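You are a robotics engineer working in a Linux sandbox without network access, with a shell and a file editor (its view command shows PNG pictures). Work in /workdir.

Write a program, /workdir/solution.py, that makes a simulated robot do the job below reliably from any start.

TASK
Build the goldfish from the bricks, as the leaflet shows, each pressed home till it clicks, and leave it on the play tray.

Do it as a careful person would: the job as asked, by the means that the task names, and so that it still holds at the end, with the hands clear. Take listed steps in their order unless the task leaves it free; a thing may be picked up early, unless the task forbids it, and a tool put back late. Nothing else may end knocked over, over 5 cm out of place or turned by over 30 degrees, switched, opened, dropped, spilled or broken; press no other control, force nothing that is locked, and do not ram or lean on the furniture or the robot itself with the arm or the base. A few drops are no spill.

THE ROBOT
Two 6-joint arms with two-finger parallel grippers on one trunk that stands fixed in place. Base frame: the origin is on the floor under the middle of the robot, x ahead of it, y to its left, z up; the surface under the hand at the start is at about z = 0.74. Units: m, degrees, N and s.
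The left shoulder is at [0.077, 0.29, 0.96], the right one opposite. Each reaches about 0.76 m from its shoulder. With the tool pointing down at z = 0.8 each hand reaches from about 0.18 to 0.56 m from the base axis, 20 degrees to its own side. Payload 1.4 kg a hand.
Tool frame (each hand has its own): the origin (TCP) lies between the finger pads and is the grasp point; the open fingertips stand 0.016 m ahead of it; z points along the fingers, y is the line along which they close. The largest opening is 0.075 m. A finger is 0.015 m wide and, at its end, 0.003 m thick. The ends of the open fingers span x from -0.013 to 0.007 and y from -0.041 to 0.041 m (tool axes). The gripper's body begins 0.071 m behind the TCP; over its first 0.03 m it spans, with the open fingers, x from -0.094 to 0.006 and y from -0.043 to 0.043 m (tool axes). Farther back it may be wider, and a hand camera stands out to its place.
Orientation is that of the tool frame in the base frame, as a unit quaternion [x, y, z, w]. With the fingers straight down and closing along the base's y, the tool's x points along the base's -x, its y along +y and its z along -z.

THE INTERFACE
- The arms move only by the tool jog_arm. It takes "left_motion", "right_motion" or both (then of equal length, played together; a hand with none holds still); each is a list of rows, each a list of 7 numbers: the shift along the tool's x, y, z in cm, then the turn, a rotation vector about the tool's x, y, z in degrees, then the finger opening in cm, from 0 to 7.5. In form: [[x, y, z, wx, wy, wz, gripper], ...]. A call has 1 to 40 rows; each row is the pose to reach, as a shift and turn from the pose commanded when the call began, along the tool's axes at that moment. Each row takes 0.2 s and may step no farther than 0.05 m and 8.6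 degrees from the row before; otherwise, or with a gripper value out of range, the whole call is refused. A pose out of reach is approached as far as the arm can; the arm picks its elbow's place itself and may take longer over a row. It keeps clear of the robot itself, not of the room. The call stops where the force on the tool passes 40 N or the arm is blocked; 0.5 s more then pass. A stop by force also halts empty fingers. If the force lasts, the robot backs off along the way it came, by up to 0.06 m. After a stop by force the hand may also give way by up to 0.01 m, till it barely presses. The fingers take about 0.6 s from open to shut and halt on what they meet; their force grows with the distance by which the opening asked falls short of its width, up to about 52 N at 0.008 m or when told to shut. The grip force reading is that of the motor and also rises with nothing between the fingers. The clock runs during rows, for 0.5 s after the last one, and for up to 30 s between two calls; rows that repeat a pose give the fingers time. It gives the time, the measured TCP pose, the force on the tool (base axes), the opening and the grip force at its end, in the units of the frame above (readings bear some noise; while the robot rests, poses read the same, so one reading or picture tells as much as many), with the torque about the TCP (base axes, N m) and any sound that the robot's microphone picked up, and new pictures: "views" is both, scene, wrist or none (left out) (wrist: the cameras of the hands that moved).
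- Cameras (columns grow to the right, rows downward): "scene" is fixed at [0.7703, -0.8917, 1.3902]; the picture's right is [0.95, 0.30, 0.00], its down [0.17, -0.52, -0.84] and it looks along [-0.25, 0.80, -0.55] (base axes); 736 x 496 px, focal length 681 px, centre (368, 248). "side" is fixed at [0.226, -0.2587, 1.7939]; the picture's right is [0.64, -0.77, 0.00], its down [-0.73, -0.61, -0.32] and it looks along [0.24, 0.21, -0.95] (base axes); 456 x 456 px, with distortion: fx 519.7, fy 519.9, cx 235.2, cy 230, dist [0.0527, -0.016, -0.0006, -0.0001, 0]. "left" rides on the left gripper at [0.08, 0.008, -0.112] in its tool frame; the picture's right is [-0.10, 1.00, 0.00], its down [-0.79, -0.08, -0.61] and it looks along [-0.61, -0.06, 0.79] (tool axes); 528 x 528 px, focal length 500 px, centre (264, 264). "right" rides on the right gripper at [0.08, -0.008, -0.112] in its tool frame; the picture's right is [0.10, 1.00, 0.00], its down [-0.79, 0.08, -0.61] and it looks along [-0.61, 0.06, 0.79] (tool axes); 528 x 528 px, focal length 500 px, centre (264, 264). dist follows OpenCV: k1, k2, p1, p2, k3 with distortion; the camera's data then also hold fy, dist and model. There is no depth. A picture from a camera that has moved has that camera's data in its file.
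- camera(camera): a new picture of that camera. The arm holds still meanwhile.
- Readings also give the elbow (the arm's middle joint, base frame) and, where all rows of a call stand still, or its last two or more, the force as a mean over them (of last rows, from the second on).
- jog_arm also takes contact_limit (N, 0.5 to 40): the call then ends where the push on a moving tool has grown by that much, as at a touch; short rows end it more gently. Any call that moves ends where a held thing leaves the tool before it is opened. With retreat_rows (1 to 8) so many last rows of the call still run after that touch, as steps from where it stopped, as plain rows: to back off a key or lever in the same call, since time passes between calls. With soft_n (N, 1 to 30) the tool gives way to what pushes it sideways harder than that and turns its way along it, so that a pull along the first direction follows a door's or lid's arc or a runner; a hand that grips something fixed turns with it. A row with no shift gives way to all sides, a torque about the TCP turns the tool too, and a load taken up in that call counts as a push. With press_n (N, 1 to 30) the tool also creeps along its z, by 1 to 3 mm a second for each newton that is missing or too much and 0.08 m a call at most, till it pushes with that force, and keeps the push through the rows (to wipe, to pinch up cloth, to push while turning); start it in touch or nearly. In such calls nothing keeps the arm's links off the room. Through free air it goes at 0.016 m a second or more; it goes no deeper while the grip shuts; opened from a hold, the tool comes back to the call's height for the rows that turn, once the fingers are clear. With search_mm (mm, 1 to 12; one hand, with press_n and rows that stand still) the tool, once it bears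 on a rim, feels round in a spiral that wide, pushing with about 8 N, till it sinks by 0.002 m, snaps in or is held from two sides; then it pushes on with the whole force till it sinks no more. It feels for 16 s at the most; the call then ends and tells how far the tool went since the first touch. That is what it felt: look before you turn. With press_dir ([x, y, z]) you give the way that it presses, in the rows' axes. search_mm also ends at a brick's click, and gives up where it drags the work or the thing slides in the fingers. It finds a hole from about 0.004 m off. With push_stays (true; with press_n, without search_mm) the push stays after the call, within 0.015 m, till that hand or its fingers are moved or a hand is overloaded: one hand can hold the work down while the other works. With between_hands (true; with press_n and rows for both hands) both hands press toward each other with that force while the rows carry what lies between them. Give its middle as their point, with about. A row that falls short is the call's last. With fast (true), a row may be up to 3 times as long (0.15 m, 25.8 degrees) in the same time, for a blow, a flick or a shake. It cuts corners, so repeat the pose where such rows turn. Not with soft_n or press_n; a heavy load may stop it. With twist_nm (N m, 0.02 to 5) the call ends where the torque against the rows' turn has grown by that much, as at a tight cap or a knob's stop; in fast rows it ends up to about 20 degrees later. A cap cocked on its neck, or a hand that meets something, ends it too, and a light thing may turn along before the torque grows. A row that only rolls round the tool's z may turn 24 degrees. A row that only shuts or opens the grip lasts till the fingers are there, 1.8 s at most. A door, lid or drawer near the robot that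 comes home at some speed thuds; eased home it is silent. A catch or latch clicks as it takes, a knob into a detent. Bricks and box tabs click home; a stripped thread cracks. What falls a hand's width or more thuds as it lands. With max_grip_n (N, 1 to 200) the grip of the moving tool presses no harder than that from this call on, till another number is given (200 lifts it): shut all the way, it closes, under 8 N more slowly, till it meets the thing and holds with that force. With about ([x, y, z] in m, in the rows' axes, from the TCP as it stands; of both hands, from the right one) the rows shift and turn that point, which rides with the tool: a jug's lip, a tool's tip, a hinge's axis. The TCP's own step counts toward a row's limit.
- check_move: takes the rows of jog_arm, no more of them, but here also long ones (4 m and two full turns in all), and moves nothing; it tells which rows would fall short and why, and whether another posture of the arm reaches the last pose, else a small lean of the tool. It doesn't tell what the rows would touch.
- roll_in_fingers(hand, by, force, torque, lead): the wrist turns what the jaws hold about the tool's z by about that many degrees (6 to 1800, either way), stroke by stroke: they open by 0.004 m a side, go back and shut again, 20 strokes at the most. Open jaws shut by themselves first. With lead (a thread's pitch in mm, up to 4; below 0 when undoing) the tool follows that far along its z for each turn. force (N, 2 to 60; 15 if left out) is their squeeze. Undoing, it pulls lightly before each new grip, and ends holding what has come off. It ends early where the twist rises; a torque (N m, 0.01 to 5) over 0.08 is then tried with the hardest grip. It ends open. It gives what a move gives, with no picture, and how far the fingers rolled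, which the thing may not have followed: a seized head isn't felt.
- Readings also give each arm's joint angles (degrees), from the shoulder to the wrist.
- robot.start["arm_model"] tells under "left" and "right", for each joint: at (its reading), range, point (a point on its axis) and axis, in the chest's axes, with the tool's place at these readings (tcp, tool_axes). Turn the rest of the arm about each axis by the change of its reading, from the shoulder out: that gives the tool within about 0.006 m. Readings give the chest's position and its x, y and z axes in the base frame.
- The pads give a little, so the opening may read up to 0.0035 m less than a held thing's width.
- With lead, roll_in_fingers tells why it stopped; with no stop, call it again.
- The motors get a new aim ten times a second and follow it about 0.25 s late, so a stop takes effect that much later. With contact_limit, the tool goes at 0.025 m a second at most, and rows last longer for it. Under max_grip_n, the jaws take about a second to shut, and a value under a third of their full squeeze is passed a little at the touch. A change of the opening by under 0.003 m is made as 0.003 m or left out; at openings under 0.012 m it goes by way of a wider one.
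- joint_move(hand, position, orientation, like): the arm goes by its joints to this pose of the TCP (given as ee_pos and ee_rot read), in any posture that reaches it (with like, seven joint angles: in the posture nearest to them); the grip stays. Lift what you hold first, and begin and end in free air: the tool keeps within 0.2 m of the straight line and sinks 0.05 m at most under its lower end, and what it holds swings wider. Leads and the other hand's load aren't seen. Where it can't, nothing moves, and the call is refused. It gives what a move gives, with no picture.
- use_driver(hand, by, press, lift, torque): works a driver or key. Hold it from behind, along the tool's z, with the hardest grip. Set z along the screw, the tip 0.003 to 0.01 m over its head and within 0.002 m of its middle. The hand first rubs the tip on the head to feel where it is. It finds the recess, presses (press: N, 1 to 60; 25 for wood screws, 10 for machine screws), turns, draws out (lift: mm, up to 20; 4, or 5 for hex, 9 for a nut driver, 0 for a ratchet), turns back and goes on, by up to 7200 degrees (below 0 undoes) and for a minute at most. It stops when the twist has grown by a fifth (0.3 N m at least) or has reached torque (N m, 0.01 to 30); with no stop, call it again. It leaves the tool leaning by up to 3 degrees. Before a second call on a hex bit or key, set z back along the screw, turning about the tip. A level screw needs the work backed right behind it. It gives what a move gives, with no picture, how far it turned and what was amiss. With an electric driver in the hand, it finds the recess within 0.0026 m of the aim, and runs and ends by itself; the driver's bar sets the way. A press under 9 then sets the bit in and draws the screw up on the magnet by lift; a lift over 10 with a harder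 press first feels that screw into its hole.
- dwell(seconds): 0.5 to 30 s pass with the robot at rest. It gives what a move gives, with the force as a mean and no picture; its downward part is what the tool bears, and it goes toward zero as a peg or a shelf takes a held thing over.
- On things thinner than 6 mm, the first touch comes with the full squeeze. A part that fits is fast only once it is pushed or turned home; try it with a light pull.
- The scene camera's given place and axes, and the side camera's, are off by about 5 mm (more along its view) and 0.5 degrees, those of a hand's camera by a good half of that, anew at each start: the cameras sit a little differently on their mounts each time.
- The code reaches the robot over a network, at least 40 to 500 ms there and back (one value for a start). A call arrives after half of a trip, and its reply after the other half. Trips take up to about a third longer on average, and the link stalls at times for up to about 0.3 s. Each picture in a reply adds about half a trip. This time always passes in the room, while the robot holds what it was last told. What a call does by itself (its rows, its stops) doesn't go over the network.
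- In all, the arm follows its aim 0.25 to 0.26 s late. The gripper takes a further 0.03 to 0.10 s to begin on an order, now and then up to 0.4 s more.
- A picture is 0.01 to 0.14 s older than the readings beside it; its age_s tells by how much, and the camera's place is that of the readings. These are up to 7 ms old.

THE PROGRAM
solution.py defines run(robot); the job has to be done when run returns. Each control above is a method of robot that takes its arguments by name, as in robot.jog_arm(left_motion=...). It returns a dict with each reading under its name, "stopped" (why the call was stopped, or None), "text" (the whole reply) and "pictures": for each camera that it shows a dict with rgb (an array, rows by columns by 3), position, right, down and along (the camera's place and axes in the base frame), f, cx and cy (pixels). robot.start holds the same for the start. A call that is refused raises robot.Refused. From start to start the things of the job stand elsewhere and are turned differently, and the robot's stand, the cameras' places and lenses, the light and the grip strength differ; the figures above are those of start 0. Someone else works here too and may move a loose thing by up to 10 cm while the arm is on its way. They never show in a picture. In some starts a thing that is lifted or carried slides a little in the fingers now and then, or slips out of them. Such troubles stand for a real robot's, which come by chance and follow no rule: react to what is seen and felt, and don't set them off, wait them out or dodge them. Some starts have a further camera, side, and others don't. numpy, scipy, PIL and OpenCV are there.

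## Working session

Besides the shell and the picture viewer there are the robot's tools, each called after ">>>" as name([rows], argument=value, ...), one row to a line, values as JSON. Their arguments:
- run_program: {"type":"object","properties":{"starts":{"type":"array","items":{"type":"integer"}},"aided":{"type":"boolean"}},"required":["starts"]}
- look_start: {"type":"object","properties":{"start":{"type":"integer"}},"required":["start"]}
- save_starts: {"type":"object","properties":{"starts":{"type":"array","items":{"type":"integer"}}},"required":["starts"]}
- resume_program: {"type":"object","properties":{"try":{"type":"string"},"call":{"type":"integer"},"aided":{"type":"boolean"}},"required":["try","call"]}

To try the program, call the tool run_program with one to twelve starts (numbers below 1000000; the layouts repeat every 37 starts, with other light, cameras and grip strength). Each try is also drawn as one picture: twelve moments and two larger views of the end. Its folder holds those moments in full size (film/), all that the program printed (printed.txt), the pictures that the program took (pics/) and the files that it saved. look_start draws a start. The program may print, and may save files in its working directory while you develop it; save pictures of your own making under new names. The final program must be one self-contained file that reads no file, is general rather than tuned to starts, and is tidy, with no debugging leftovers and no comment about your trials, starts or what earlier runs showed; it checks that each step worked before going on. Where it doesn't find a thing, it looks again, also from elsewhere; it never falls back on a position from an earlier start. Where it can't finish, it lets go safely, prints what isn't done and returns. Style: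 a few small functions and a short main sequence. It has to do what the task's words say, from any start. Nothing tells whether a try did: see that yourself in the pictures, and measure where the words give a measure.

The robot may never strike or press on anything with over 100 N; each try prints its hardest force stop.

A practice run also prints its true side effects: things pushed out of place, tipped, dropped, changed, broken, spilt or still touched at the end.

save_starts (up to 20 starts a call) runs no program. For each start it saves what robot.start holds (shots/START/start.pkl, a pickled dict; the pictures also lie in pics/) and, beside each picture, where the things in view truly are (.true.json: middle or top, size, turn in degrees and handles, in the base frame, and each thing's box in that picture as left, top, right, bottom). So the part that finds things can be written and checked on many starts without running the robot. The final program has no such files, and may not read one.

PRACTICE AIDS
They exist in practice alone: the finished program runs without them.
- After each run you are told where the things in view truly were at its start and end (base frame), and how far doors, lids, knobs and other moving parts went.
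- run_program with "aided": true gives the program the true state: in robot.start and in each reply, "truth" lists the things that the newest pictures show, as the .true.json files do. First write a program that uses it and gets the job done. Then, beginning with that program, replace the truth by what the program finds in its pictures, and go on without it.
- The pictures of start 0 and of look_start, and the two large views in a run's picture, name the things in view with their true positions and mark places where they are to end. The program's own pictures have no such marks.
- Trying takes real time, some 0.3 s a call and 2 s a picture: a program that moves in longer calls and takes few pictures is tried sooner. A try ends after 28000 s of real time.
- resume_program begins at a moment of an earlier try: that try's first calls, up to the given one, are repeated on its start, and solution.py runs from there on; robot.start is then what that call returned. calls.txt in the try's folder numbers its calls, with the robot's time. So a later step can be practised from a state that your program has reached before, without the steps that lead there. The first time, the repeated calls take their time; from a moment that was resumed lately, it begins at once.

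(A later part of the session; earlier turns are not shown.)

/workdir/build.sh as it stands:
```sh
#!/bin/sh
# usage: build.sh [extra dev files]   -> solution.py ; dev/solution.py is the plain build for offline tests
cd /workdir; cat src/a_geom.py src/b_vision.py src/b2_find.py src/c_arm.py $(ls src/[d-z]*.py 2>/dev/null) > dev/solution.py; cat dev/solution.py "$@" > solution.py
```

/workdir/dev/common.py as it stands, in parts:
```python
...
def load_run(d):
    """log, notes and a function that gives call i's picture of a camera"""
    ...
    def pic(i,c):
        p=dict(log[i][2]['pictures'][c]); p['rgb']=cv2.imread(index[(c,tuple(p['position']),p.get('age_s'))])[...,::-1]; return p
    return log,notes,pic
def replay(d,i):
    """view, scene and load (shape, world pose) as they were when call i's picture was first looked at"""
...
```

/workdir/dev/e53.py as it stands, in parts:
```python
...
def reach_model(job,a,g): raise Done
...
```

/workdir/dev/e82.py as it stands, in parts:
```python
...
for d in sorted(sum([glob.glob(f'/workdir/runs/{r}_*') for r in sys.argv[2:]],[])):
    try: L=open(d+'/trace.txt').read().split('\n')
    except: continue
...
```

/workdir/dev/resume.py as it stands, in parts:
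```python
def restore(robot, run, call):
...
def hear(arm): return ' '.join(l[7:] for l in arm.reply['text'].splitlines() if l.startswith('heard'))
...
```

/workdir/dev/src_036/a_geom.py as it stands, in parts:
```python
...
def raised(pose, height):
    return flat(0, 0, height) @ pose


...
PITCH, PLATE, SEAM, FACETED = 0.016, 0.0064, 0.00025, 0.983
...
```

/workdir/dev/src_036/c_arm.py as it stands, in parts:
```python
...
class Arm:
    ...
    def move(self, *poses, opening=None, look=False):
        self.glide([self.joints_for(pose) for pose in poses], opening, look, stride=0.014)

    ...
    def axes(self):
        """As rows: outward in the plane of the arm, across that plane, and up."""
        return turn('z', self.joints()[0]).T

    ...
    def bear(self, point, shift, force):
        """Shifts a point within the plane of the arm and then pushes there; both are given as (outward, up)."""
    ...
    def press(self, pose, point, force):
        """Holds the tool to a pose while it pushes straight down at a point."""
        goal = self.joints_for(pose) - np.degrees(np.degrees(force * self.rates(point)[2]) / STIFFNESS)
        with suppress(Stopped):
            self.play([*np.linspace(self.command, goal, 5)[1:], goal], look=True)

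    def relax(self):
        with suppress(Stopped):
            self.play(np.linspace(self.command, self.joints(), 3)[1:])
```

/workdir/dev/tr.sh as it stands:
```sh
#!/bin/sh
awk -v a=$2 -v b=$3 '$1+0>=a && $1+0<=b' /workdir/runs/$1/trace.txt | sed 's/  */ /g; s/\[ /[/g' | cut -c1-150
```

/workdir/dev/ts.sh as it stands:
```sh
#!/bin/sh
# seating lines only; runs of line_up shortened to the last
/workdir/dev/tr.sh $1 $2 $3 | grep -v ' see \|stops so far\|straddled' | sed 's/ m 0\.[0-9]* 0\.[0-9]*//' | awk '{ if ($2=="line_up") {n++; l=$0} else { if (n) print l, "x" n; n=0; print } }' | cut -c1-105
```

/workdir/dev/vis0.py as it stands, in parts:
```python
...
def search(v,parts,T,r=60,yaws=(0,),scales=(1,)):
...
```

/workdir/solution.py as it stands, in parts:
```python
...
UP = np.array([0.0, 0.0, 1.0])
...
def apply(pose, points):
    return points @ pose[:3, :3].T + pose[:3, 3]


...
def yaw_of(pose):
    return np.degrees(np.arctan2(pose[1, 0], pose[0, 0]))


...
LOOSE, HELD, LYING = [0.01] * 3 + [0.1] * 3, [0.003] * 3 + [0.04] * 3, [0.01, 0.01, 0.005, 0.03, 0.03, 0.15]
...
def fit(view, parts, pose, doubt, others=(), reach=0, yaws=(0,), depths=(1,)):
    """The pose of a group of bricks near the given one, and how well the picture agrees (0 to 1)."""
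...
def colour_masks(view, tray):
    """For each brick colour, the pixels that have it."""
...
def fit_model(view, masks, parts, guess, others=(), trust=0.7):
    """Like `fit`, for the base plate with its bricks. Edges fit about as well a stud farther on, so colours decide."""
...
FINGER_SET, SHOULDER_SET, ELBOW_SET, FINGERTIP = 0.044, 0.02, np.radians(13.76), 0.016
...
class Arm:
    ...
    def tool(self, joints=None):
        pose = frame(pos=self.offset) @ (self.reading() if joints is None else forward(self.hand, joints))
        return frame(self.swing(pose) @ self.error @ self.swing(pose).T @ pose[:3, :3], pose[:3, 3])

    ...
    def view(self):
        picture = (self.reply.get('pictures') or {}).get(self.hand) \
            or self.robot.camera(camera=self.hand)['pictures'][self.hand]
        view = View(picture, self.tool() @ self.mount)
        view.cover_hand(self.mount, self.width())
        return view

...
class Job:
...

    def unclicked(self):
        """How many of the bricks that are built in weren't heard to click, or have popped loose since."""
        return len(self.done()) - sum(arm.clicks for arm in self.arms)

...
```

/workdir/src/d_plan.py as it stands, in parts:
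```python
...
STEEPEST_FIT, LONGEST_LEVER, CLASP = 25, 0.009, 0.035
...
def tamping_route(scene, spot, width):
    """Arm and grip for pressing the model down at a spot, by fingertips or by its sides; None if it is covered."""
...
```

View /workdir/dev/v.png

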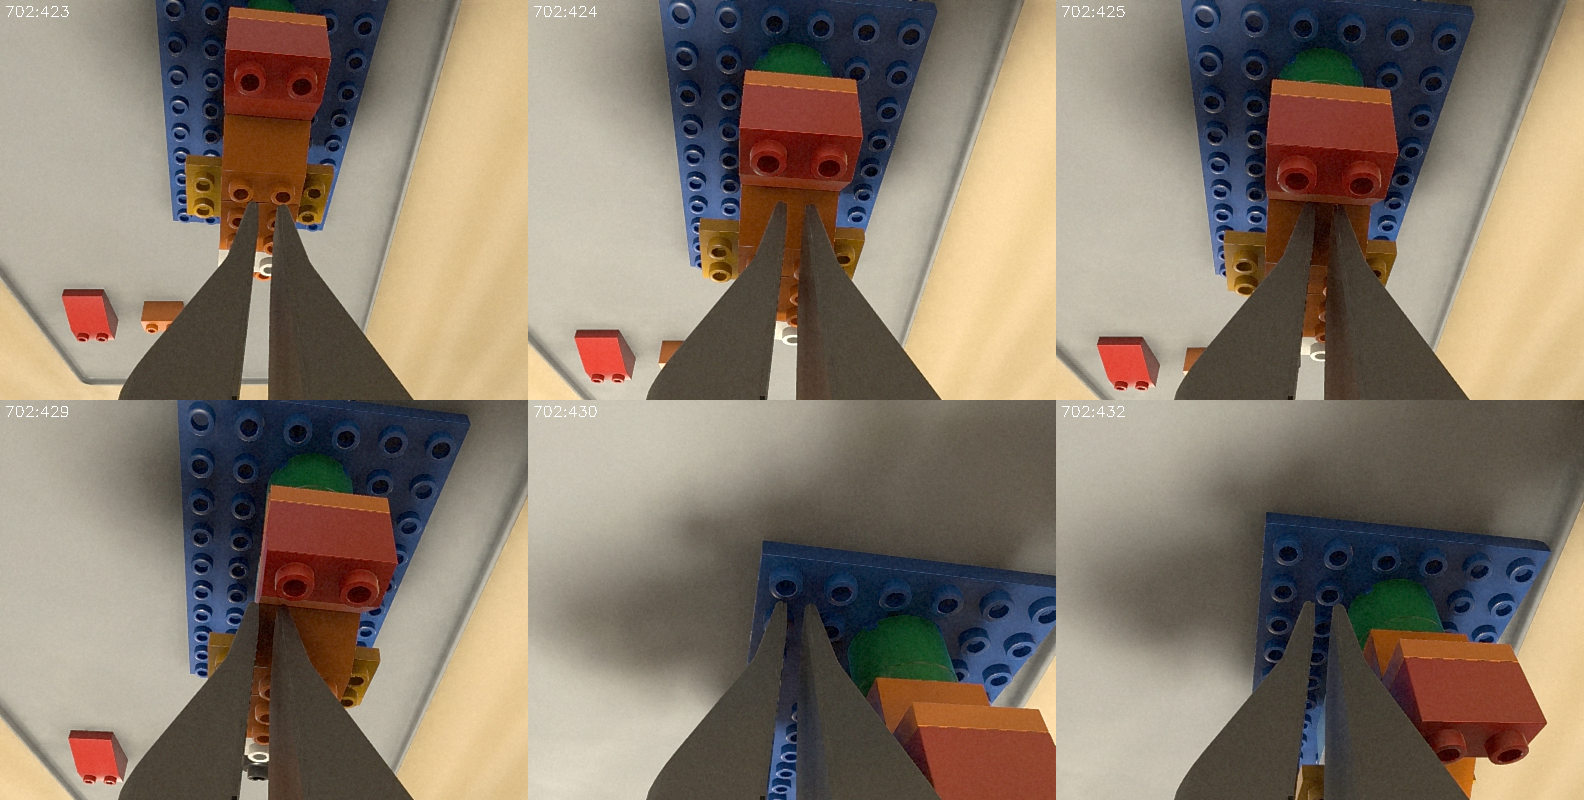

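```bash
cd /workdir/dev; cat > e95.py <<'E'
"""tamps: per press the force, the sounds and where the fingertip is on the model"""
from common import *
from solution import *
import re
for d in sorted(sum((glob.glob(f'/workdir/runs/{p}*') for p in sys.argv[1:]),[])):
    L=[l for l in open(d+'/trace.txt') if re.search('straddled|tamped',l)]
    if not any('tamped' in l for l in L): continue
    R=load_run(d.split('/')[-1]); log,notes,pic=R
    for a_,b_ in zip(L,L[1:]):
        if 'tamped' not in b_: continue
        i0,i1=int(a_.split()[0]),int(b_.split()[0]); v,sc,a=replay(R,i0); h=a.hand
        base=fit_model(v,colour_masks(v,sc.tray),sc.built,sc.base)[0]; rel=inv(a.tool())@base; o=[]
        for i in range(i0+1,i1):
            r=log[i][2]; snd=''.join(w[0].upper() for l in r['text'].splitlines() if l.startswith('heard') for w in l[6:].split())
            if not r.get('pictures') or h not in r['pictures']: o+=[snd]*bool(snd); continue
            a.reply={**r,'pictures':{h:pic(i,h)}}; v=a.view()
            p,m=max((fit(v,sc.built,g,LOOSE,reach=25) for g in (a.tool()@rel,base)),key=merit_of); rel=inv(a.tool())@p
            t=apply(inv(rel),FINGERTIP*UP)*1000; o.append(f"{r[h+'_ft_force'][2]:.0f}N({t[0]:.0f},{t[1]:.0f}){snd}"+'?'*(m<.42))
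        print(d[-3:],i0,re.sub(r' +',' ',b_[b_.index('['):]).strip().replace('unclicked ','u'),f'y{yaw_of(inv(rel)):.0f}',' '.join(o),flush=True)
E
(timeout 550 python e95.py 037 > /tmp/a.txt 2>&1 & timeout 550 python e95.py 031 036 > /tmp/b.txt 2>&1; wait); cat /tmp/b.txt /tmp/a.txt | cut -c1-150
```

```text
587 305 [7.5 2.5] 82 tip u1 y-60 5N(40,-9) 8N(40,-9) 15N(40,-9) 21N(40,-9) 27N(40,-9)
587 314 [7.5 3.5] 82 tip u1 y-60 4N(39,6) 7N(39,6) 14N(39,7) 22N(39,7) 29N(39,7)
587 325 [6.5 3. ] 82 tip u0 y-60 4N(24,0)C
589 238 [3.5 3. ] 82 tip u0 y-180 6N(-25,-1) 8N(-25,-1)C
589 286 [0.5 3. ] 82 tip u0 y-180 7N(-73,-2)C
589 362 [7.5 3.5] 82 tip u0 y-180 5N(41,6)C
589 395 [5.5 3. ] 101 tip u0 y180 7N(8,-3)C
614 335 [7.5 2.5] 82 tip u0 y60 3N(41,-8) 7N(41,-6)C
615 323 [7.5 2.5] 82 tip u0 y-60 4N(40,-8) 8N(40,-8) 14N(39,-8) 21N(39,-8)C
615 374 [6.5 3. ] 101 tip u1 y-60 7N(25,1) 8N(25,1) 13N(25,1) 22N(24,1) 28N(24,1)C 33N(24,1)
615 385 [6.8 3. ] 83 clasp u1 y0 7N(28,-0) 12N(28,-0) 20N(28,-0) 28N(28,-0) 32N(28,-0)
615 397 [5.5 3. ] 101 tip u1 y-60 4N(8,-0) 6N(8,-0) 14N(9,-0) 22N(9,-0) 28N(9,-0) 34N(9,-0)
615 407 [4.8 3. ] 83 clasp u1 y0 5N(-4,-0) 13N(-4,-0) 22N(-4,-0) 26N(-4,-0) 32N(-4,-0)
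615 418 [0.5 3. ] 82 tip u1 y-60 5N(-72,-3) 5N(-72,-3) 14N(-72,-3)
615 426 [2. 3.] 73 tip u1 y-60 2N(-47,1) 6N(-48,2) 13N(-49,2) 20N(-49,2) 26N(-49,2) 31N(-49,2)
615 437 [3.2 3. ] 64 clasp u1 y-0 6N(-27,-0) 15N(-27,-0) 21N(-27,-0) 28N(-27,-0) 32N(-27,-0)
615 449 [6.5 3. ] 101 tip u1 y-60 5N(26,1) 7N(26,1) 12N(26,1) 22N(26,1) 27N(26,1) 34N(26,1)
615 460 [6.8 3. ] 83 clasp u1 y0 4N(28,-0) 13N(28,-0) 21N(28,-0) 27N(28,-0) 32N(28,-0)
615 471 [5.5 3. ] 101 tip u1 y-60 5N(8,-1) 8N(8,-1) 14N(8,-1) 21N(8,-1) 28N(8,-1) 35N(8,-1)
615 482 [4.8 3. ] 83 clasp u1 y-0 6N(-4,-0) 14N(-4,-0) 21N(-4,-0) 28N(-4,-0) 31N(-4,-0)
615 493 [0.5 3. ] 82 tip u1 y-60 4N(-72,-1) 7N(-72,-1) 16N(-72,-1)
615 501 [2. 3.] 73 tip u1 y-60 5N(-47,0) 7N(-49,1) 14N(-49,1) 22N(-49,1) 26N(-49,1) 33N(-49,1)
615 512 [3.2 3. ] 64 clasp u1 y-0 7N(-28,0) 15N(-28,0) 21N(-28,0) 28N(-28,0) 32N(-29,0)
616 350 [7.5 2.5] 82 tip u1 y180 4N(41,-6)C 7N(41,-6) 16N(41,-6) 22N(41,-6) 28N(41,-6)
616 359 [7.5 3.5] 82 tip u0 y180 4N(41,7) 7N(41,7) 13N(41,6)C
616 444 [6.5 3. ] 101 tip u0 y-180 7N(22,-0)C
618 305 [7.5 3.5] 82 tip u1 y-180 4N(39,7)C 8N(39,7) 16N(39,7) 22N(39,7) 25N(39,7)
618 315 [7.5 2.5] 82 tip u1 y-180 4N(39,-9) 7N(39,-9) 13N(39,-9) 20N(39,-9) 27N(39,-9)
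618 325 [6.5 3. ] 82 tip u0 y180 6N(22,-1)C
619 212 [3.5 3. ] 82 tip u0 y-120 4N(-24,-1)C
619 318 [7.5 3.5] 82 tip u1 y-60 4N(41,8)C 6N(40,8) 15N(40,8) 22N(40,8) 27N(40,8)
619 327 [6.5 3. ] 82 tip u0 y-60 5N(23,-0) 6N(24,-0)C
619 361 [7.5 2.5] 82 tip u2 y-60 5N(39,-8) 5N(39,-8) 16N(39,-8) 20N(39,-8) 29N(40,-8)P
619 371 [7.5 3.5] 82 tip u2 y-60 2N(39,8) 4N(39,8) 15N(39,8) 21N(39,8) 27N(39,8)
619 381 [6.5 3. ] 82 tip u0 y-60 4N(23,-1)CC
619 413 [6.5 3. ] 101 tip u0 y-60 3N(25,1)C
621 464 [6.5 3. ] 101 tip u1 y-30 5N(23,2) 10N(23,2) 15N(23,2) 22N(23,2) 29N(23,2) 35N(23,2)
621 474 [6.8 3. ] 83 clasp u0 y-0 8N(30,0) 13N(30,0) 23N(30,0) 27N(30,0)C
623 271 [3.5 3. ] 82 tip u0 y-120 4N(-23,0)C
623 369 [7.5 3.5] 82 tip u0 y-60 6N(40,8)C
624 463 [7.5 3.5] 82 tip u1 y-60 5N(40,8) 5N(40,8) 13N(40,9) 21N(40,9) 27N(40,9)
624 473 [6.5 3. ] 82 tip u0 y-60 4N(24,1) 9N(24,1) 12N(24,1)C
625 442 [7.5 3.5] 82 tip u0 y0 6N(38,9) 6N(38,8)C
627 770 [7.5 2.5] 82 tip u2 y-31 7N(39,-8) 7N(39,-8) 12N(39,-8) 22N(39,-8) 26N(39,-8)P
627 782 [6.5 3. ] 82 tip u0 y-30 3N(26,-0) 7N(26,-0) 15N(26,0)C 22N(26,0) 29N(26,0)C
627 898 [6.5 3. ] 101 tip u3 y-30 7N(23,1) 7N(23,1) 13N(23,1) 23N(23,1) 26N(23,1) 31N(23,1)
627 908 [6.8 3. ] 83 clasp u3 y0 8N(29,0)CCP 14N(29,0) 20N(29,0) 28N(29,0)P 32N(29,0)
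627 920 [5.5 3. ] 101 tip u0 y150 2N(7,-0) 7N(7,-0)C
629 47 [2. 3.] 31 tip u0 y180 5N(-49,1)C
629 545 [7.5 3.5] 82 tip u0 y30 3N(41,9) 5N(41,9) 14N(41,9)C
629 589 [7.5 2.5] 82 tip u1 y-180 4N(41,-9) 6N(41,-9) 15N(41,-9) 22N(42,-9)C 27N(42,-9)
629 599 [7.5 3.5] 82 tip u0 y-180 5N(41,9)C
671 360 [6.5 3. ] 82 tip u0 y-180 6N(24,-0)C
679 460 [6.5 3. ] 101 tip u0 y60 6N(25,2) 6N(25,2) 12N(25,2)C
690 297 [0.5 3. ] 82 tip u0 y-60 5N(-71,0)C
695 364 [7.5 2.5] 82 tip u1 y-30 6N(39,-8) 8N(39,-8) 14N(39,-7) 22N(39,-7)C 27N(39,-7)
695 374 [6.5 3. ] 82 tip u0 y-30 7N(24,1) 9N(24,1) 13N(24,2)C
697 154 [6. 3.] 56 tip u0 y90 4N(16,0) 6N(16,0)C
697 292 [0.5 3. ] 82 tip u1 y-180 6N(-70,2) 8N(-70,2) 12N(-70,2)
697 299 [2. 3.] 73 tip u0 y150 3N(-47,1) 5N(-47,1) 12N(-47,1) 20N(-47,1)C
697 414 [7.5 3.5] 82 tip u1 y89 4N(123,-8)? 7N(122,-8)? 16N(121,-8)? 23N(121,-8)? 28N(121,-8)?
697 424 [7.5 2.5] 82 tip u1 y90 5N(40,-7) 9N(40,-7) 12N(40,-7) 21N(40,-7) 29N(40,-7)
697 435 [6.5 3. ] 82 tip u1 y90 5N(23,1) 8N(23,1) 15N(23,1) 22N(23,1) 28N(23,1) 35N(23,1)
697 446 [0.5 3. ] 82 tip u1 y90 2N(-73,1) 8N(-73,1) 13N(-73,1)
697 534 [6.5 3. ] 101 tip u0 y90 5N(24,1)C
701 368 [7.5 2.5] 82 tip u1 y-30 4N(40,-7) 5N(40,-8) 14N(40,-8) 19N(40,-8) 27N(40,-8)
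701 377 [6.5 3. ] 82 tip u0 y-30 5N(27,-1)C
701 408 [7.5 3.5] 82 tip u3 y-30 5N(40,8) 9N(40,8) 16N(40,8) 23N(40,9) 27N(39,8)CPPP
701 419 [7.5 2.5] 82 tip u3 y-30 5N(40,-9) 6N(40,-9) 13N(40,-9) 21N(40,-9) 27N(40,-9)
701 430 [6.5 3. ] 82 tip u3 y-30 6N(25,1) 8N(25,1) 14N(25,1) 20N(25,1) 27N(25,1) 33N(25,1)
701 442 [0.5 3. ] 82 tip u3 y59 2N(-74,1) 9N(-74,1) 14N(-74,1)
701 507 [6.5 3. ] 101 tip u1 y-30 4N(23,0)C 7N(23,0) 14N(23,0)C 22N(23,0) 28N(23,0) 34N(23,0)
701 518 [6.8 3. ] 83 clasp u1 y0 7N(29,0) 14N(29,0) 20N(29,0) 29N(29,0) 30N(29,0)
701 530 [5.5 3. ] 101 tip u1 y151 4N(10,-1) 6N(10,-1) 14N(10,-1) 21N(10,-1) 28N(10,-1) 32N(10,-1)
701 540 [4.8 3. ] 83 clasp u1 y-0 8N(-4,-1)? 12N(-4,0) 22N(-4,0) 26N(-4,0) 32N(-4,0)
701 552 [0.5 3. ] 82 tip u1 y60 4N(-72,2) 6N(-72,2) 14N(-72,2)
701 560 [2. 3.] 73 tip u1 y60 3N(-50,0) 7N(-50,0) 15N(-50,0) 22N(-50,0) 27N(-50,0) 31N(-50,0)
701 570 [3.2 3. ] 64 clasp u1 y0 7N(-26,-0)? 16N(-27,-0)? 20N(-28,0) 27N(-28,0) 32N(-29,0)
701 582 [6.5 3. ] 101 tip u1 y-29 5N(27,2) 7N(27,2) 16N(27,2) 23N(27,2) 29N(27,2) 32N(27,2)
701 593 [6.8 3. ] 83 clasp u1 y0 8N(29,0) 15N(29,0) 21N(29,0) 27N(29,0) 32N(29,0)
701 605 [5.5 3. ] 101 tip u1 y150 7N(9,0) 5N(9,0) 14N(9,0) 20N(9,0) 27N(9,0) 32N(9,0)
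701 616 [4.8 3. ] 83 clasp u1 y0 8N(-3,-1)? 14N(-3,0) 20N(-3,0) 26N(-3,0) 32N(-3,0)
701 627 [0.5 3. ] 82 tip u1 y59 6N(-73,1) 7N(-73,1) 13N(-73,1)
701 634 [2. 3.] 73 tip u1 y60 2N(-50,-0) 8N(-50,-0) 12N(-50,-0) 19N(-50,-0) 26N(-50,-0) 31N(-50,-0)
701 647 [3.2 3. ] 64 clasp u1 y0 7N(-27,-0)? 13N(-27,0) 21N(-28,0) 27N(-28,0) 31N(-28,0)
702 327 [0.5 3. ] 82 tip u0 y180 3N(-72,0)C
702 395 [7.5 2.5] 82 tip u2 y60 5N(42,-7)P?
702 404 [6.5 3. ] 82 tip u1 y60 7N(24,3) 8N(24,3)C 14N(24,3) 23N(24,3) 28N(24,3) 34N(24,3)
702 417 [0.5 3. ] 82 tip u1 y180 3N(-73,1) 6N(-73,1) 14N(-73,1)
702 424 [2. 3.] 73 tip u5 y-180 2N(-46,1) 7N(-46,-0) 14N(-46,-2) 21N(-46,-7) 27N(-46,-13) 1N(-62,-4)PPPP?
702 558 [6.5 3. ] 101 tip u2 y91 6N(26,0)C 6N(26,0) 13N(26,0) 23N(26,0) 29N(26,0) 34N(26,0)
702 570 [6.8 3. ] 83 clasp u2 y180 5N(35,-1)? 17N(32,-1)? 22N(29,-1) 29N(28,-1) 35N(28,-0)
702 583 [5.5 3. ] 101 tip u2 y120 6N(9,2) 8N(9,2) 13N(9,2) 22N(9,2) 26N(9,2) 34N(9,2)
702 596 [4.8 3. ] 83 clasp u1 y180 7N(-5,-0)C 16N(-5,-0) 23N(-5,-0)P 28N(-5,-0)C 33N(-5,-0)
702 608 [0.5 3. ] 82 tip u1 y-180 5N(-71,1) 8N(-71,1) 14N(-71,1)
702 616 [2. 3.] 73 tip u1 y-179 2N(-48,-4) 10N(-47,-4) 14N(-47,-5) 22N(-47,-10) 28N(-48,-15) 33N(-47,-20)
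702 628 [3.2 3. ] 64 clasp u1 y180 6N(-30,-0) 14N(-30,-0) 23N(-30,-0) 28N(-30,-0) 36N(-30,-0)
702 640 [6.5 3. ] 101 tip u1 y150 4N(25,1) 7N(24,1) 14N(24,1) 23N(24,1) 30N(24,1) 34N(24,1)
702 653 [6.8 3. ] 83 clasp u1 y-179 4N(25,0) 13N(25,0) 22N(25,0) 30N(25,0) 34N(25,0)
702 666 [5.5 3. ] 101 tip u1 y120 6N(7,3) 9N(7,3) 13N(7,3) 22N(7,3) 28N(7,3) 34N(7,3)
702 678 [4.8 3. ] 83 clasp u1 y-180 5N(-4,-0) 12N(-4,-0) 23N(-4,-0) 28N(-4,-0) 33N(-4,-0)
702 690 [0.5 3. ] 82 tip u1 y-180 7N(-71,0) 8N(-71,0) 13N(-71,0)
702 700 [2. 3.] 73 tip u1 y-179 1N(-47,-0) 8N(-47,-0) 14N(-47,-1) 22N(-47,-4) 27N(-47,-13) 33N(-47,-19)
702 711 [3.2 3. ] 64 clasp u1 y-180 8N(-30,-0) 16N(-30,-0) 22N(-30,-0) 29N(-30,-0) 36N(-30,-0)
723 374 [7.5 2.5] 82 tip u1 y-180 2N(39,-10) 6N(39,-10) 14N(39,-10) 23N(39,-10) 30N(39,-10)
723 384 [7.5 3.5] 82 tip u0 y180 4N(38,7)C
739 371 [6.5 3. ] 82 tip u0 y150 3N(24,-2)C
739 398 [7.5 3.5] 82 tip u0 y60 4N(42,8)C
```

```bash
cd /workdir/dev; cat resume.py x0.py x9.py | cut -c1-260; ls -d ../runs/03[2-5]*; tail -3 ../runs/037_start702/calls.txt | cut -c1-100; tail -3 ../runs/037_start701/calls.txt | cut -c1-100; cd ..; dev/ts.sh 037_start702 372 392 | tail -22
```

```text
def restore(robot, run, call):
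    log, notes = pickle.load(open(f'/workdir/runs/{run}/log.pkl', 'rb'))
    st = [n for n in notes if n[0] <= call and n[2]][-1][2]
    robot.start = {**robot.start, 'pictures': {c: robot.camera(camera=c)['pictures'][c] for c in ('left', 'right', 'scene')}}
    job = Job(robot)
    for a in job.arms:
        B = st['arms'][a.hand]; a.error, a.offset, a.mount, a.lags, a.clicks, a.opening, a.command = B['error'], B['offset'], B['mount'], B['lags'], B['clicks'], B['opening'], B['command']
        a.load = B['load'] and Brick(LEAFLET[B['load'][0]][0], *B['load'][1:])
    sc = job.scene = Scene(job.arms, st['tray'], st['base']); sc.merit = st['merit']
    sc.loose = [Brick(LEAFLET[k][0], p, s) for k, p, s in st['loose']]; sc.built = alone(BASE) + [(LEAFLET[k][0], p) for k, p in st['built']]
    job.arm, job.ready = job.arms[HANDS.index(st['hand'])], True
    return job
def tell(robot, ref=None):
    T = {t['name']: t for t in robot.camera(camera='scene')['truth'] if 'tray' not in t['name']}
    if ref: print('   ', [(n, (1000 * (np.array(t['centre']) - ref[n]['centre'])).round().astype(int).tolist(), t['tilt']) for n, t in T.items() if 'centre' in t and n in ref and norm(np.array(t['centre']) - ref[n]['centre']) > .0015])
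    return T
def hear(arm): return ' '.join(l[7:] for l in arm.reply['text'].splitlines() if l.startswith('heard'))
def push(arm, pose, point, F):
    goal = arm.joints_for(pose) + np.degrees(np.degrees((arm.axes() @ F) @ arm.rates(point)[:3]) / STIFFNESS)
    with suppress(Stopped): arm.play([*np.linspace(arm.command, goal, 5)[1:], goal])
def clasp(job, col, z):
    sc = job.scene; opts = []
    for yaw in (0, 180):
        for tilt in TILTS[1:6]:
            G = Grip(yaw, tilt, ((col - 5) * PITCH, 0, z), .0355, 0)
            opts += [(strain(a, sc.base @ G.pose) + G.cost + 2 * (a is not job.arm), a, G) for a in job.arms if sc.room_for(G, sc.base)]
    c, arm, G = min(opts, key=lambda o: o[0])
    reach_model(job, arm, G); arm.grip(0); return arm
RUN, CALL = '028_start572', 324
RUN, CALL = '031_start615', 521
def zs(robot, hand):
    T = {}
    for c in ('scene', hand):
        for t in robot.camera(camera=c)['truth']:
            if 'centre' in t and t['centre'][2] > .77: T[(t['name'][:30], t['centre'][0], t['centre'][1])] = (t['centre'][2], t.get('foot_top_z'), t.get('tilt'))
    print([(k[0][:22], v[0], v[2]) for k, v in T.items() if v[2] or v[0] > .82])
def _run(robot):
    job = restore(robot, RUN, CALL); sc = job.scene; job.arm.adrift = True
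    zs(robot, job.arm.hand)
    arm = clasp(job, 7.0, 13 * PLATE); print('clasp', hear(arm), arm.width())
    t = arm.tool()
    def at(col, row): return apply(sc.base, np.array([(col - 5) * PITCH, (row - 3) * PITCH, 12 * PLATE]))
    n0 = arm.clicks
    def go(f, col, row): push(arm, t, at(col, row), -f * UP); print(f, col, row, hear(arm), arm.clicks - n0, end=' | ')
    for f, off in ((26, 2.6), (33, 2.6), (33, 3.0)):
        for col, row in ((7, 3 + off), (7, 3), (7, 3 - off), (7, 3), (7 + off, 3), (7, 3), (7 - 1.5 * off, 3), (7, 3)):
            go(f, col, round(row, 1)); print(np.degrees(untwist(inv(t) @ arm.tool())[3:]).round(), end=' ')
        arm.relax(); print('relax', hear(arm), arm.clicks - n0); zs(robot, arm.hand)
    arm.relax(); print('relax', hear(arm))
    arm.grip(0.045); print('open', hear(arm))
    arm.move(raised(arm.tool(), .04))
    zs(robot, arm.hand)
../runs/032_start615
../runs/033_start615
../runs/034_start615
../runs/035_start615
719 1995.7 s jog_arm
720 1997.6 s jog_arm
721 2004.0 s jog_arm
655 1585.1 s jog_arm
656 1586.9 s jog_arm
657 1593.8 s jog_arm
373 back_of [1.24 -0.81 9.59 9.58 5.22 2.92] d -1.91 F -2.1
374 come_ne [0.54 4.84 11.24 11.22 -0.27 1.29] d -1.91 F -1.7
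374 attempt aim 0.0 -0.21 away [-0.44 0.9 -0. ] side -1 q [-29. 61. 45. 69. -18. 63.]
376 line_up [-2.9 0.36 8.81 8.83 -0.84 1.24] d -1.91 F 0.3 x2
377 draw_in [-2.73 -0.23 3.99 4. -0.76 1.42] d -1.91 F 7.9
378 draw_in [-1.52 -0.25 3.97 3.98 -0.57 1.22] d -1.9 F 2.5
379 heard: pop
379 draw_in [0.46 -0.67 2.74 2.74 -0.45 1.31] d -1.94 F 2.9
380 heard: click
380 press_h [0.27 -0.61 2.09 2.09 -0.24 1.18] d -1.94 F 13.0
381 press_h [0.25 -0.43 1.82 1.82 -0.12 1.19] d -1.94 F 18.0
382 press_h [0.22 -0.37 1.67 1.68 -0.09 1.23] d -1.94 F 21.9
383 press_h [0.21 -0.34 1.59 1.6 -0.12 1.2 ] d -1.94 F 22.4
385 draw_in [0.24 -0.56 1.56 1.57 -1.17 1.44] d -1.94 F 4.2
386 draw_in [0.21 -0.57 1.55 1.55 -1.16 1.58] d -1.94 F 7.3
387 draw_in [0.34 -0.59 1.55 1.54 -0.7 1.4 ] d -1.94 F 4.3
388 draw_in [0.37 -0.59 1.52 1.52 -0.73 1.43] d -1.94 F 6.4
389 draw_in [0.4 -0.44 1.62 1.62 3.16 3.47] d -1.94 F 1.0
390 find_model [488.2 -18.4 755.8 82.3 1.9] 0.31
390 TROUBLE in see_model the base plate isn't where it was
392 find_model [483.2 -21.2 747.8 83.5 0.6] 0.56
392 checked 0.65 1.12 1
```

```bash
cd /workdir/dev; cat x10.py | head -5 | cut -c1-160; cat > x11.py <<'E'
RUN, CALL = '037_start702', 721
def _run(robot):
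    job = restore(robot, RUN, CALL); sc = job.scene; job.arm.adrift = True
    def n(): return sum(a.clicks for a in job.arms)
    n0 = n()
    def do(col, row, z, width, forces):
        spot = np.array([(col - 5) * PITCH, (row - 3) * PITCH, z]); route = tamping_route(sc, spot, width)
        print((col, row, round(z * 1000), width), end=' ')
        if not route: return print('no route')
        arm, grip = route
        try: reach_model(job, arm, grip)
        except Trouble as e: return print(e)
        if width: arm.grip(0)
        else:
            out, _, up = arm.axes() @ (sc.base @ grip.pose - arm.tool())[:3, 3]
            arm.bear(apply(arm.tool(), FINGERTIP * UP), (out, up - 0.002), (0, -3))
        print('touch', hear(arm), end=' '); t = arm.tool()
        for f in forces: arm.press(t, apply(t, FINGERTIP * UP), f); print(f, hear(arm), end=' ')
        arm.relax(); print('relax', hear(arm), end=' ')
        if width: arm.grip(grip.wide); print('open', hear(arm), end=' ')
        arm.move(raised(arm.tool(), 0.035), look=True); print('net', n() - n0)
    for a in [(7.5, 3, 13 * PLATE, CLASP, (7, 14, 20)), (7.5, 3, 10 * PLATE, CLASP, (7, 14, 20)), (6.5, 3, 10 * PLATE, CLASP, (10, 20, 28)), (8.55, 3, 9 * PLATE + .005, 0, (6, 10)),
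              (7.2, 3, 6 * PLATE, CLASP, (10, 20)), (5, 1.4, 9 * PLATE + .005, 0, (6, 12)), (5, 4.6, 9 * PLATE + .005, 0, (6, 12)), (5, 3, 10.3 * PLATE, CLASP, (10, 20, 28)), (2, 3, 6 * PLATE, CLASP, (10, 20, 28))]:
        do(*a)
E
cd ..; ./build.sh dev/tap.py dev/trace.py dev/resume.py dev/x0.py dev/x11.py && python -c "import solution"
```

```text
RUN, CALL = '031_start615', 521
def zs(robot, hand):
    T = {}
    for c in ('scene', hand):
        for t in robot.camera(camera=c)['truth']:
```

>>> resume_program(try="037_start702", call=721)

```text
start 702: the program ran to its end; ended at 2209 s after 77 calls; force stops 1, the hardest at 108 N; side effects: none; picture: runs/038_start702/film.png
truly, at the start (base frame, m): play tray top [0.555, -0.005, 0.744], turned -89.0 degrees; blue base plate middle [0.489, -0.008, 0.749], turned 92.0 degrees; light blue two-by-three brick middle [0.641, 0.018, 0.756], turned -89.0 degrees; green round brick middle [0.461, -0.146, 0.756], turned -87.0 degrees; white two-by-four building plate middle [0.512, 0.256, 0.749], turned -86.0 degrees; green round plate middle [0.523, -0.148, 0.749], turned 93.0 degrees; orange two-by-four brick middle [0.572, 0.259, 0.756], turned 93.0 degrees; orange two-by-three brick middle [0.585, -0.214, 0.756], turned 94.0 degrees; yellow two-by-four building plate middle [0.523, -0.227, 0.749], turned 92.0 degrees; orange two-by-three building plate middle [0.639, 0.095, 0.749], turned -90.0 degrees; orange two-by-four building plate middle [0.635, 0.258, 0.749], turned -88.0 degrees; orange two-by-two brick middle [0.463, -0.212, 0.756], turned -91.0 degrees; orange two-by-two sloped brick middle [0.581, -0.148, 0.756], turned -90.0 degrees; red two-by-two sloped brick middle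 [0.516, 0.179, 0.756], turned 89.0 degrees; white one-by-two brick middle [0.442, 0.274, 0.756], turned -92.0 degrees; black round brick middle [0.442, 0.217, 0.756], turned 94.0 degrees
truly, at the end (base frame, m): play tray top [0.551, -0.005, 0.744], turned -89.0 degrees; blue base plate middle [0.484, -0.017, 0.749], turned 78.0 degrees; light blue two-by-three brick middle [0.485, -0.009, 0.762], turned 78.0 degrees; green round brick middle [0.473, -0.064, 0.762], turned -12.0 degrees; white two-by-four building plate middle [0.483, -0.017, 0.775], turned -102.0 degrees; green round plate middle [0.473, -0.064, 0.775], turned 78.0 degrees; orange two-by-four brick middle [0.477, -0.048, 0.788], turned 78.0 degrees; orange two-by-three brick middle [0.488, 0.007, 0.788], turned 78.0 degrees; yellow two-by-four building plate middle [0.483, -0.017, 0.801], turned 168.0 degrees; orange two-by-three building plate middle [0.492, 0.023, 0.801], turned -102.0 degrees; orange two-by-four building plate middle [0.473, -0.063, 0.801], turned -102.0 degrees; orange two-by-two brick middle [0.483, -0.017, 0.813], turned -102.0 degrees; orange two-by-two sloped brick middle [0.476, -0.048, 0.813], turned -102.0 degrees; red two-by-two sloped brick middle [0.47, -0.079, 0.813], turned 78.0 degrees; white one-by-two brick middle [0.488, 0.007, 0.813], turned 168.0 degrees; black round brick middle [0.484, 0.024, 0.813], turned -93.0 degrees
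(7.5, 3, 83, 0.035) touch  7  14  20  relax  open  net 0
(7.5, 3, 64, 0.035) touch  7  14  20  relax  open  net 0
(6.5, 3, 64, 0.035) touch  10  20  28  relax  open  net 0
(8.55, 3, 63, 0) touch  6  10  relax  net 0
(7.2, 3, 38, 0.035) touch  10  20  relax  open  net 0
(5, 1.4, 63, 0) no route
(5, 4.6, 63, 0) no route
(5, 3, 66, 0.035) touch  10  20  28  relax  open  net 0
(2, 3, 38, 0.035) touch  10  20  28  relax  open  net 0
real time 419 in calls 408 calls 78 pictures 52 clock 2208.8
BUILT 17
```

```bash
cd /workdir && cat build.sh && wc -l src/*.py && cat src/h_seat.py
```

```text
#!/bin/sh
# usage: build.sh [extra dev files]   -> solution.py ; dev/solution.py is the plain build for offline tests
cd /workdir; cat src/a_geom.py src/b_vision.py src/b2_find.py src/c_arm.py $(ls src/[d-z]*.py 2>/dev/null) > dev/solution.py; cat dev/solution.py "$@" > solution.py
   207 src/a_geom.py
   234 src/b2_find.py
   175 src/b_vision.py
   227 src/c_arm.py
   318 src/d_plan.py
    76 src/e_scene.py
   193 src/f_job.py
   191 src/g_handle.py
   255 src/h_seat.py
   112 src/z_main.py
  1988 total


# ---------------------------------------------------------------- seating a brick

BLOOM = np.array([0.0003, 0.0003, 0])  # A bright brick seems to lie a little beyond its place.
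AIMS = np.array([0, 0, 0, 0.3, -0.3, 0, 0.6, -0.6]) / 1000


class Seating:
    """Brings the held brick onto its studs.

    The arm is exact only across its own plane. So the brick is lined up that way in the air, set on the studs
    a little short of its seat, and drawn along the plane until it sinks in.
    """

    def __init__(self, scene, arm, step):
        self.scene, self.arm, self.step = scene, arm, step
        self.depths, self.contact, self.clicks, self.engaged = [0.0], [], arm.clicks, False
        self.aim, self.drift, self.urge = 0.0, 0.0, 0
        self.span = norm(step.studs - step.centre, axis=1).max()
        self.over = max(place[2, 3] + shape.height for shape, place in step.near) + 0.018
        self.force = 9 + 2.2 * len(step.studs)

    def tool_at(self, shift):
        return frame(pos=shift) @ self.scene.base @ self.step.place @ inv(self.arm.load.pose)

    def find_seat(self):
        """Hovers over the seat. Rows of studs look alike, so the hand steps aside till an end of the plate shows."""
        arm, scene = self.arm, self.scene
        for aside, lead in ((0, 0.012), (0.035, 0.009), (0.07, 0.006), (-0.04, 0.006), (0.1, 0.005)):
            tool = self.tool_at((self.over + abs(aside)) * UP)
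            travel(scene, arm, frame(pos=aside * unit(tool[:3, 0] * (1, 1, 0))) @ tool)
            view = arm.view()
            base, masks = see_model(scene, view, arm.carried()), colour_masks(view, scene.tray)
            here, *beside = (likeness(view, masks, scene.built, base @ hop, arm.carried()) for hop in HOPS)
            if here > max(beside) + lead and scene.merit > SURE and lean_of(base) < 8:
                scene.base = arm.level(base)
                break
        else:
            raise Trouble("the seat isn't to be made out")
        if leeway(arm.hand, arm.as_read(self.tool_at(0.01 * UP))) < 0.2:
            raise Trouble("the seat is out of reach with this grip")
        if norm((self.tool_at(self.over * UP) - arm.tool())[:3, 3]) > 0.025:
            travel(scene, arm, self.tool_at(self.over * UP))

    def look(self, afresh=False):
        """Finds the brick and its seat. A touch bends the arm, so the plate's pose is kept only from free air."""
        arm, scene, view = self.arm, self.scene, self.arm.view()
        guesses = [arm.tool() @ pose for pose in self.contact]
        base = see_model(scene, view, arm.carried(), guesses)
        moves = [(base - guess)[:3] @ self.step.place[:, 3] @ base[:3, :2] for guess in guesses + [scene.base]]
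        if (np.abs(moves) > (0.012, 0.02)).any(1).all():
            raise Trouble("the base plate has moved")
        others = [(shape, base @ place) for shape, place in scene.built[1:]]
        self.brick = follow_load(arm, view, others)
        self.seat, self.ray = base @ self.step.place, unit((self.brick - view.pose)[:3, 3])
        if afresh:
            # Over the pale tray a brick looks too far off, over the dark plate too near, unless it is black.
            seen = fit(view, alone(self.step.shape), self.brick, HELD, others)[0]
            self.depths = [0.55 * (seen - self.brick)[:3, 3] @ self.ray - 0.0006 * (self.step.shape is EYE)]
        self.measure()
        self.contact = [inv(arm.tool()) @ base] * int(self.gap < STUD_HEIGHT + 0.001)
        scene.base = scene.base if self.contact else base

    def measure(self):
        """The brick against its seat: outward, across, up, the turn, and the gap at its lowest stud."""
        self.depth = np.median(self.depths[-3:])
        self.shift = frame(pos=self.ray * (self.depth - BLOOM * (self.step.shape is not EYE)))
        brick, centre = self.shift @ self.brick, self.step.centre
        self.point, self.turned = apply(brick, centre), yaw_of(inv(self.seat) @ brick)
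        self.miss = self.point - apply(self.seat, centre)
        self.out, self.across, self.up = self.arm.axes() @ self.miss
        self.gap = apply(inv(self.seat) @ brick, self.step.studs)[:, 2].min()

    def feel_depth(self, most=0.0025):
        """Resting on the studs, and not on a plate beside them, the brick's height is known, and so its distance."""
        off, clearances = self.gap - STUD_HEIGHT, self.step.ways @ self.seat[:3, :3].T @ self.miss
        ledge = self.step.shape.height == PLATE and (clearances < 0.0015).any()
        if norm(self.miss[:2]) > 0.0011 and -most < off < (0.001 if ledge else most):
            self.depths += [self.depth - off / self.ray[2]] * (2 if off < 0 else 1)
            self.measure()

    def caught(self):
        return norm(self.miss[:2]) < 0.0015 and self.gap < STUD_HEIGHT - 0.0004

    def come_near(self):
        self.away = self.seat[:3, :3] @ self.step.ways.sum(0)
        self.side = 1 if self.arm.axes()[0] @ self.away > 0 else -1
        shift = 0.003 * self.away + 0.002 * self.side * self.arm.axes()[0]
        heights = [self.over - 0.004] * int(self.up > self.over - 0.012) + [0.011]
        self.arm.move(*[self.tool_at(shift + height * UP) for height in heights], look=True)
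        self.look()

    def sound(self):
        """Rests the brick on the studs well off its seat and its neighbours, only to feel its distance."""
        self.come_near()
        for shift in ((0.003 * self.side - self.out, STUD_HEIGHT - 0.002 - self.up), (0, 0)):
            self.arm.bear(self.point, shift, (0, -5))
            self.look()
            self.feel_depth(0.004)
        self.back_off()

    def line_up(self):
        """In the air, nudges shoulder and wrist joints, each only if what it mainly governs is off."""
        for count in range(9):
            errors = np.array([self.up - 0.009, self.out - 0.0025 * self.side,
                               self.across + self.drift - self.aim, self.turned])
            fine = 0.00022 + 0.00003 * count
            off = np.abs(errors) > (0.0035 if errors[0] < 0 else 0.007, 0.0025 if self.away.any() else 0.006, fine,
                                    np.degrees(fine / (self.span + 1e-6)))
            if not off.any():
                return True
            rates, joints, turns = self.arm.rates(self.point), np.array([1, 3, 4, 5])[off], np.zeros(6)
            turns[joints] = np.linalg.solve(rates[np.ix_(np.array([2, 0, 1, 5])[off], joints)], -errors[off])
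            sides = np.where(self.arm.axes() @ self.away @ rates[:3] > 0, 1, -1)
            sides[1] = -1
            self.arm.nudge(turns, sides)
            self.look()
        return False

    def draw_in(self):
        """Sets the brick on the studs, draws it over its seat and presses where it seems to sink in."""
        self.arm.bear(self.point, (0.0018 * self.side - self.out, STUD_HEIGHT - 0.001 - self.up), (0, -3.5))
        way, pull, passes, before, tried = -self.side, 0.9, 0, np.inf, np.inf
        for _ in range(10):
            self.look()
            self.feel_depth()
            stuck = abs(self.out - before) < max(0.0003, abs(before) / 2)
            close = abs(self.out) < np.interp(pull * stuck, [1.3, 1.8, 2.7], [0.0003, 0.0007, 0.0015])
            if (self.caught() or close and abs(self.across) < 0.001) and abs(self.out - tried) > 0.0002:
                if self.press_home():
                    return True
                tried = self.out
            if way * self.out > 0.0007:
                way, passes = -way, passes + 1
            astray = abs(self.across + self.drift / 2 - self.aim) > 0.0007 + abs(self.drift) / 2
            if astray or self.gap > STUD_HEIGHT + 0.0018 or passes > 1 or pull > 3:
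                return False
            before, pull = self.out, pull + 0.45 * stuck
            self.arm.bear(self.point, (way * max(0.0003 - way * self.out, 0.0003), 0), (way * pull, -4))
        return False

    def press(self, force, lean=(0, 0, 0)):
        """Presses the brick down in the middle of its studs, or off that by `lean`; tells whether it has clicked."""
        self.arm.press(self.seat @ inv(self.shift @ self.brick) @ self.arm.tool(),
                       self.point + self.seat[:3, :3] @ lean, min(force, 2 * self.force, 32))
        self.look()
        return self.arm.clicks > self.clicks

    def press_home(self):
        """Presses, harder as long as the brick is on its way down, and rocks it for its click; tells if it is down."""
        for count in range(4):
            self.engaged = True
            clicked = self.press(self.force + self.urge + 4 * count) and (
                norm(np.cross(self.miss, self.ray)) < 0.001 or norm(self.miss[:2]) < 0.0025 and self.up < 0.0015)
            down = clicked or (self.caught() and self.up < 0.0015)
            self.engaged = down or self.gap < STUD_HEIGHT - 0.0009
            if clicked or (down and count) or not self.engaged:
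                break
        for force, lean in product((28, 32), self.step.leans):
            clicked = clicked or (down and self.press(force, lean))
        self.urge += 2
        self.arm.relax()
        return down

    def back_off(self):
        """Lifts the brick off the studs, farther if the arm hangs back; tells whether it came free."""
        start, rise = self.arm.tool(), max(0.014 - self.up, 0.003)
        for extra in (0, 0.005, 0.01):
            self.arm.move(raised(start, rise + extra), look=True)
            self.look()
            if not self.contact or (self.arm.tool() - start)[2, 3] > 0.7 * rise:
                break
        self.engaged &= bool(self.contact)
        return not self.contact

    def attempt(self):
        """One go at the seat. If it fails, the next allows for how far the brick drifted aside on the studs."""
        self.come_near()
        if self.line_up():
            across, depth = self.across, self.depth
            if self.draw_in():
                return True
            drift = self.across - across - (self.depth - depth) * self.ray @ self.arm.axes()[1]
            self.drift = 0.3 * self.drift + 0.5 * np.clip(drift, -0.001, 0.001)
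        puzzled = abs(self.gap - STUD_HEIGHT) > 0.001
        if not self.back_off():
            self.arm.move(self.tool_at(self.up * UP), look=True)
            self.look()
            return self.press_home() or self.caught()
        if puzzled:
            self.sound()
        return False

    def finish(self):
        """Ends with the brick on its studs, as a rule all the way down. One that may stick there isn't pulled up."""
        self.find_seat()
        self.look(afresh=self.arm.width() > 2.5 * STUD_RADIUS)
        try:
            for self.aim in AIMS:
                if self.attempt():
                    return
            raise Trouble(f"the {self.step.shape.name} didn't go onto its studs")
        except Trouble:
            if not (self.engaged or self.caught()):
                raise


def tamp(job, spot, width):
    """Presses the model down at a spot, harder each time, till no click is missing; tells whether it could."""
    route, before = tamping_route(job.scene, spot, width), job.unclicked()
    if not route:
        return False
    arm, grip = route
    reach_model(job, arm, grip)
    if width:
        arm.grip(0)
    else:
        out, _, up = arm.axes() @ (job.scene.base @ grip.pose - arm.tool())[:3, 3]
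        arm.bear(apply(arm.tool(), FINGERTIP * UP), (out, up - 0.002), (0, -3))
    tool, firm = arm.tool(), bears_hard_push(spot)
    for force in (7, 14, 22, 29, 35)[:5 if firm else 4 if spot[0] > 0 else 2]:
        if job.unclicked() > job.excused and (firm or job.unclicked() <= before):
            arm.press(tool, apply(tool, FINGERTIP * UP), force)
    arm.relax()
    if width:
        arm.grip(grip.wide)
    arm.move(raised(arm.tool(), 0.035), look=True)
    return True


def check_latest(job):
    """Unless its click was heard, the latest brick counts as built in only while it shows at its seat."""
    scene, view = job.scene, job.arm.view()
    scene.base = see_model(scene, view)
    *others, (shape, seat_pose) = [(shape, scene.base @ place) for shape, place in scene.built[1:]]
    pose, merit = fit(view, alone(shape), seat_pose, HELD, others, reach=8)
    off = norm(np.cross(apply(pose - seat_pose, shape.middle), unit((pose - view.pose)[:3, 3])))
    if job.unclicked() > job.excused and merit and (merit < 0.42 or off > 0.002):
        scene.built.pop()
        raise Trouble(f"the {shape.name} hasn't stayed on its studs")


def make_fast(job):
    """Presses on the latest bricks while clicks are missing; those that stay away get a longer try at the end."""
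    check_latest(job)
    presses = [press for step in reversed(job.done()) for press in step.presses]
    job.excused, presses, most = (job.excused, presses, 4) if job.left_to_do() else (0, presses * 2, 14)
    tamped = 0
    for spot, width in presses:
        if job.unclicked() > job.excused and tamped < most and tamp(job, spot, width):
            tamped += 1
            if tamped == 1:
                check_latest(job)
    job.excused = job.unclicked()
```

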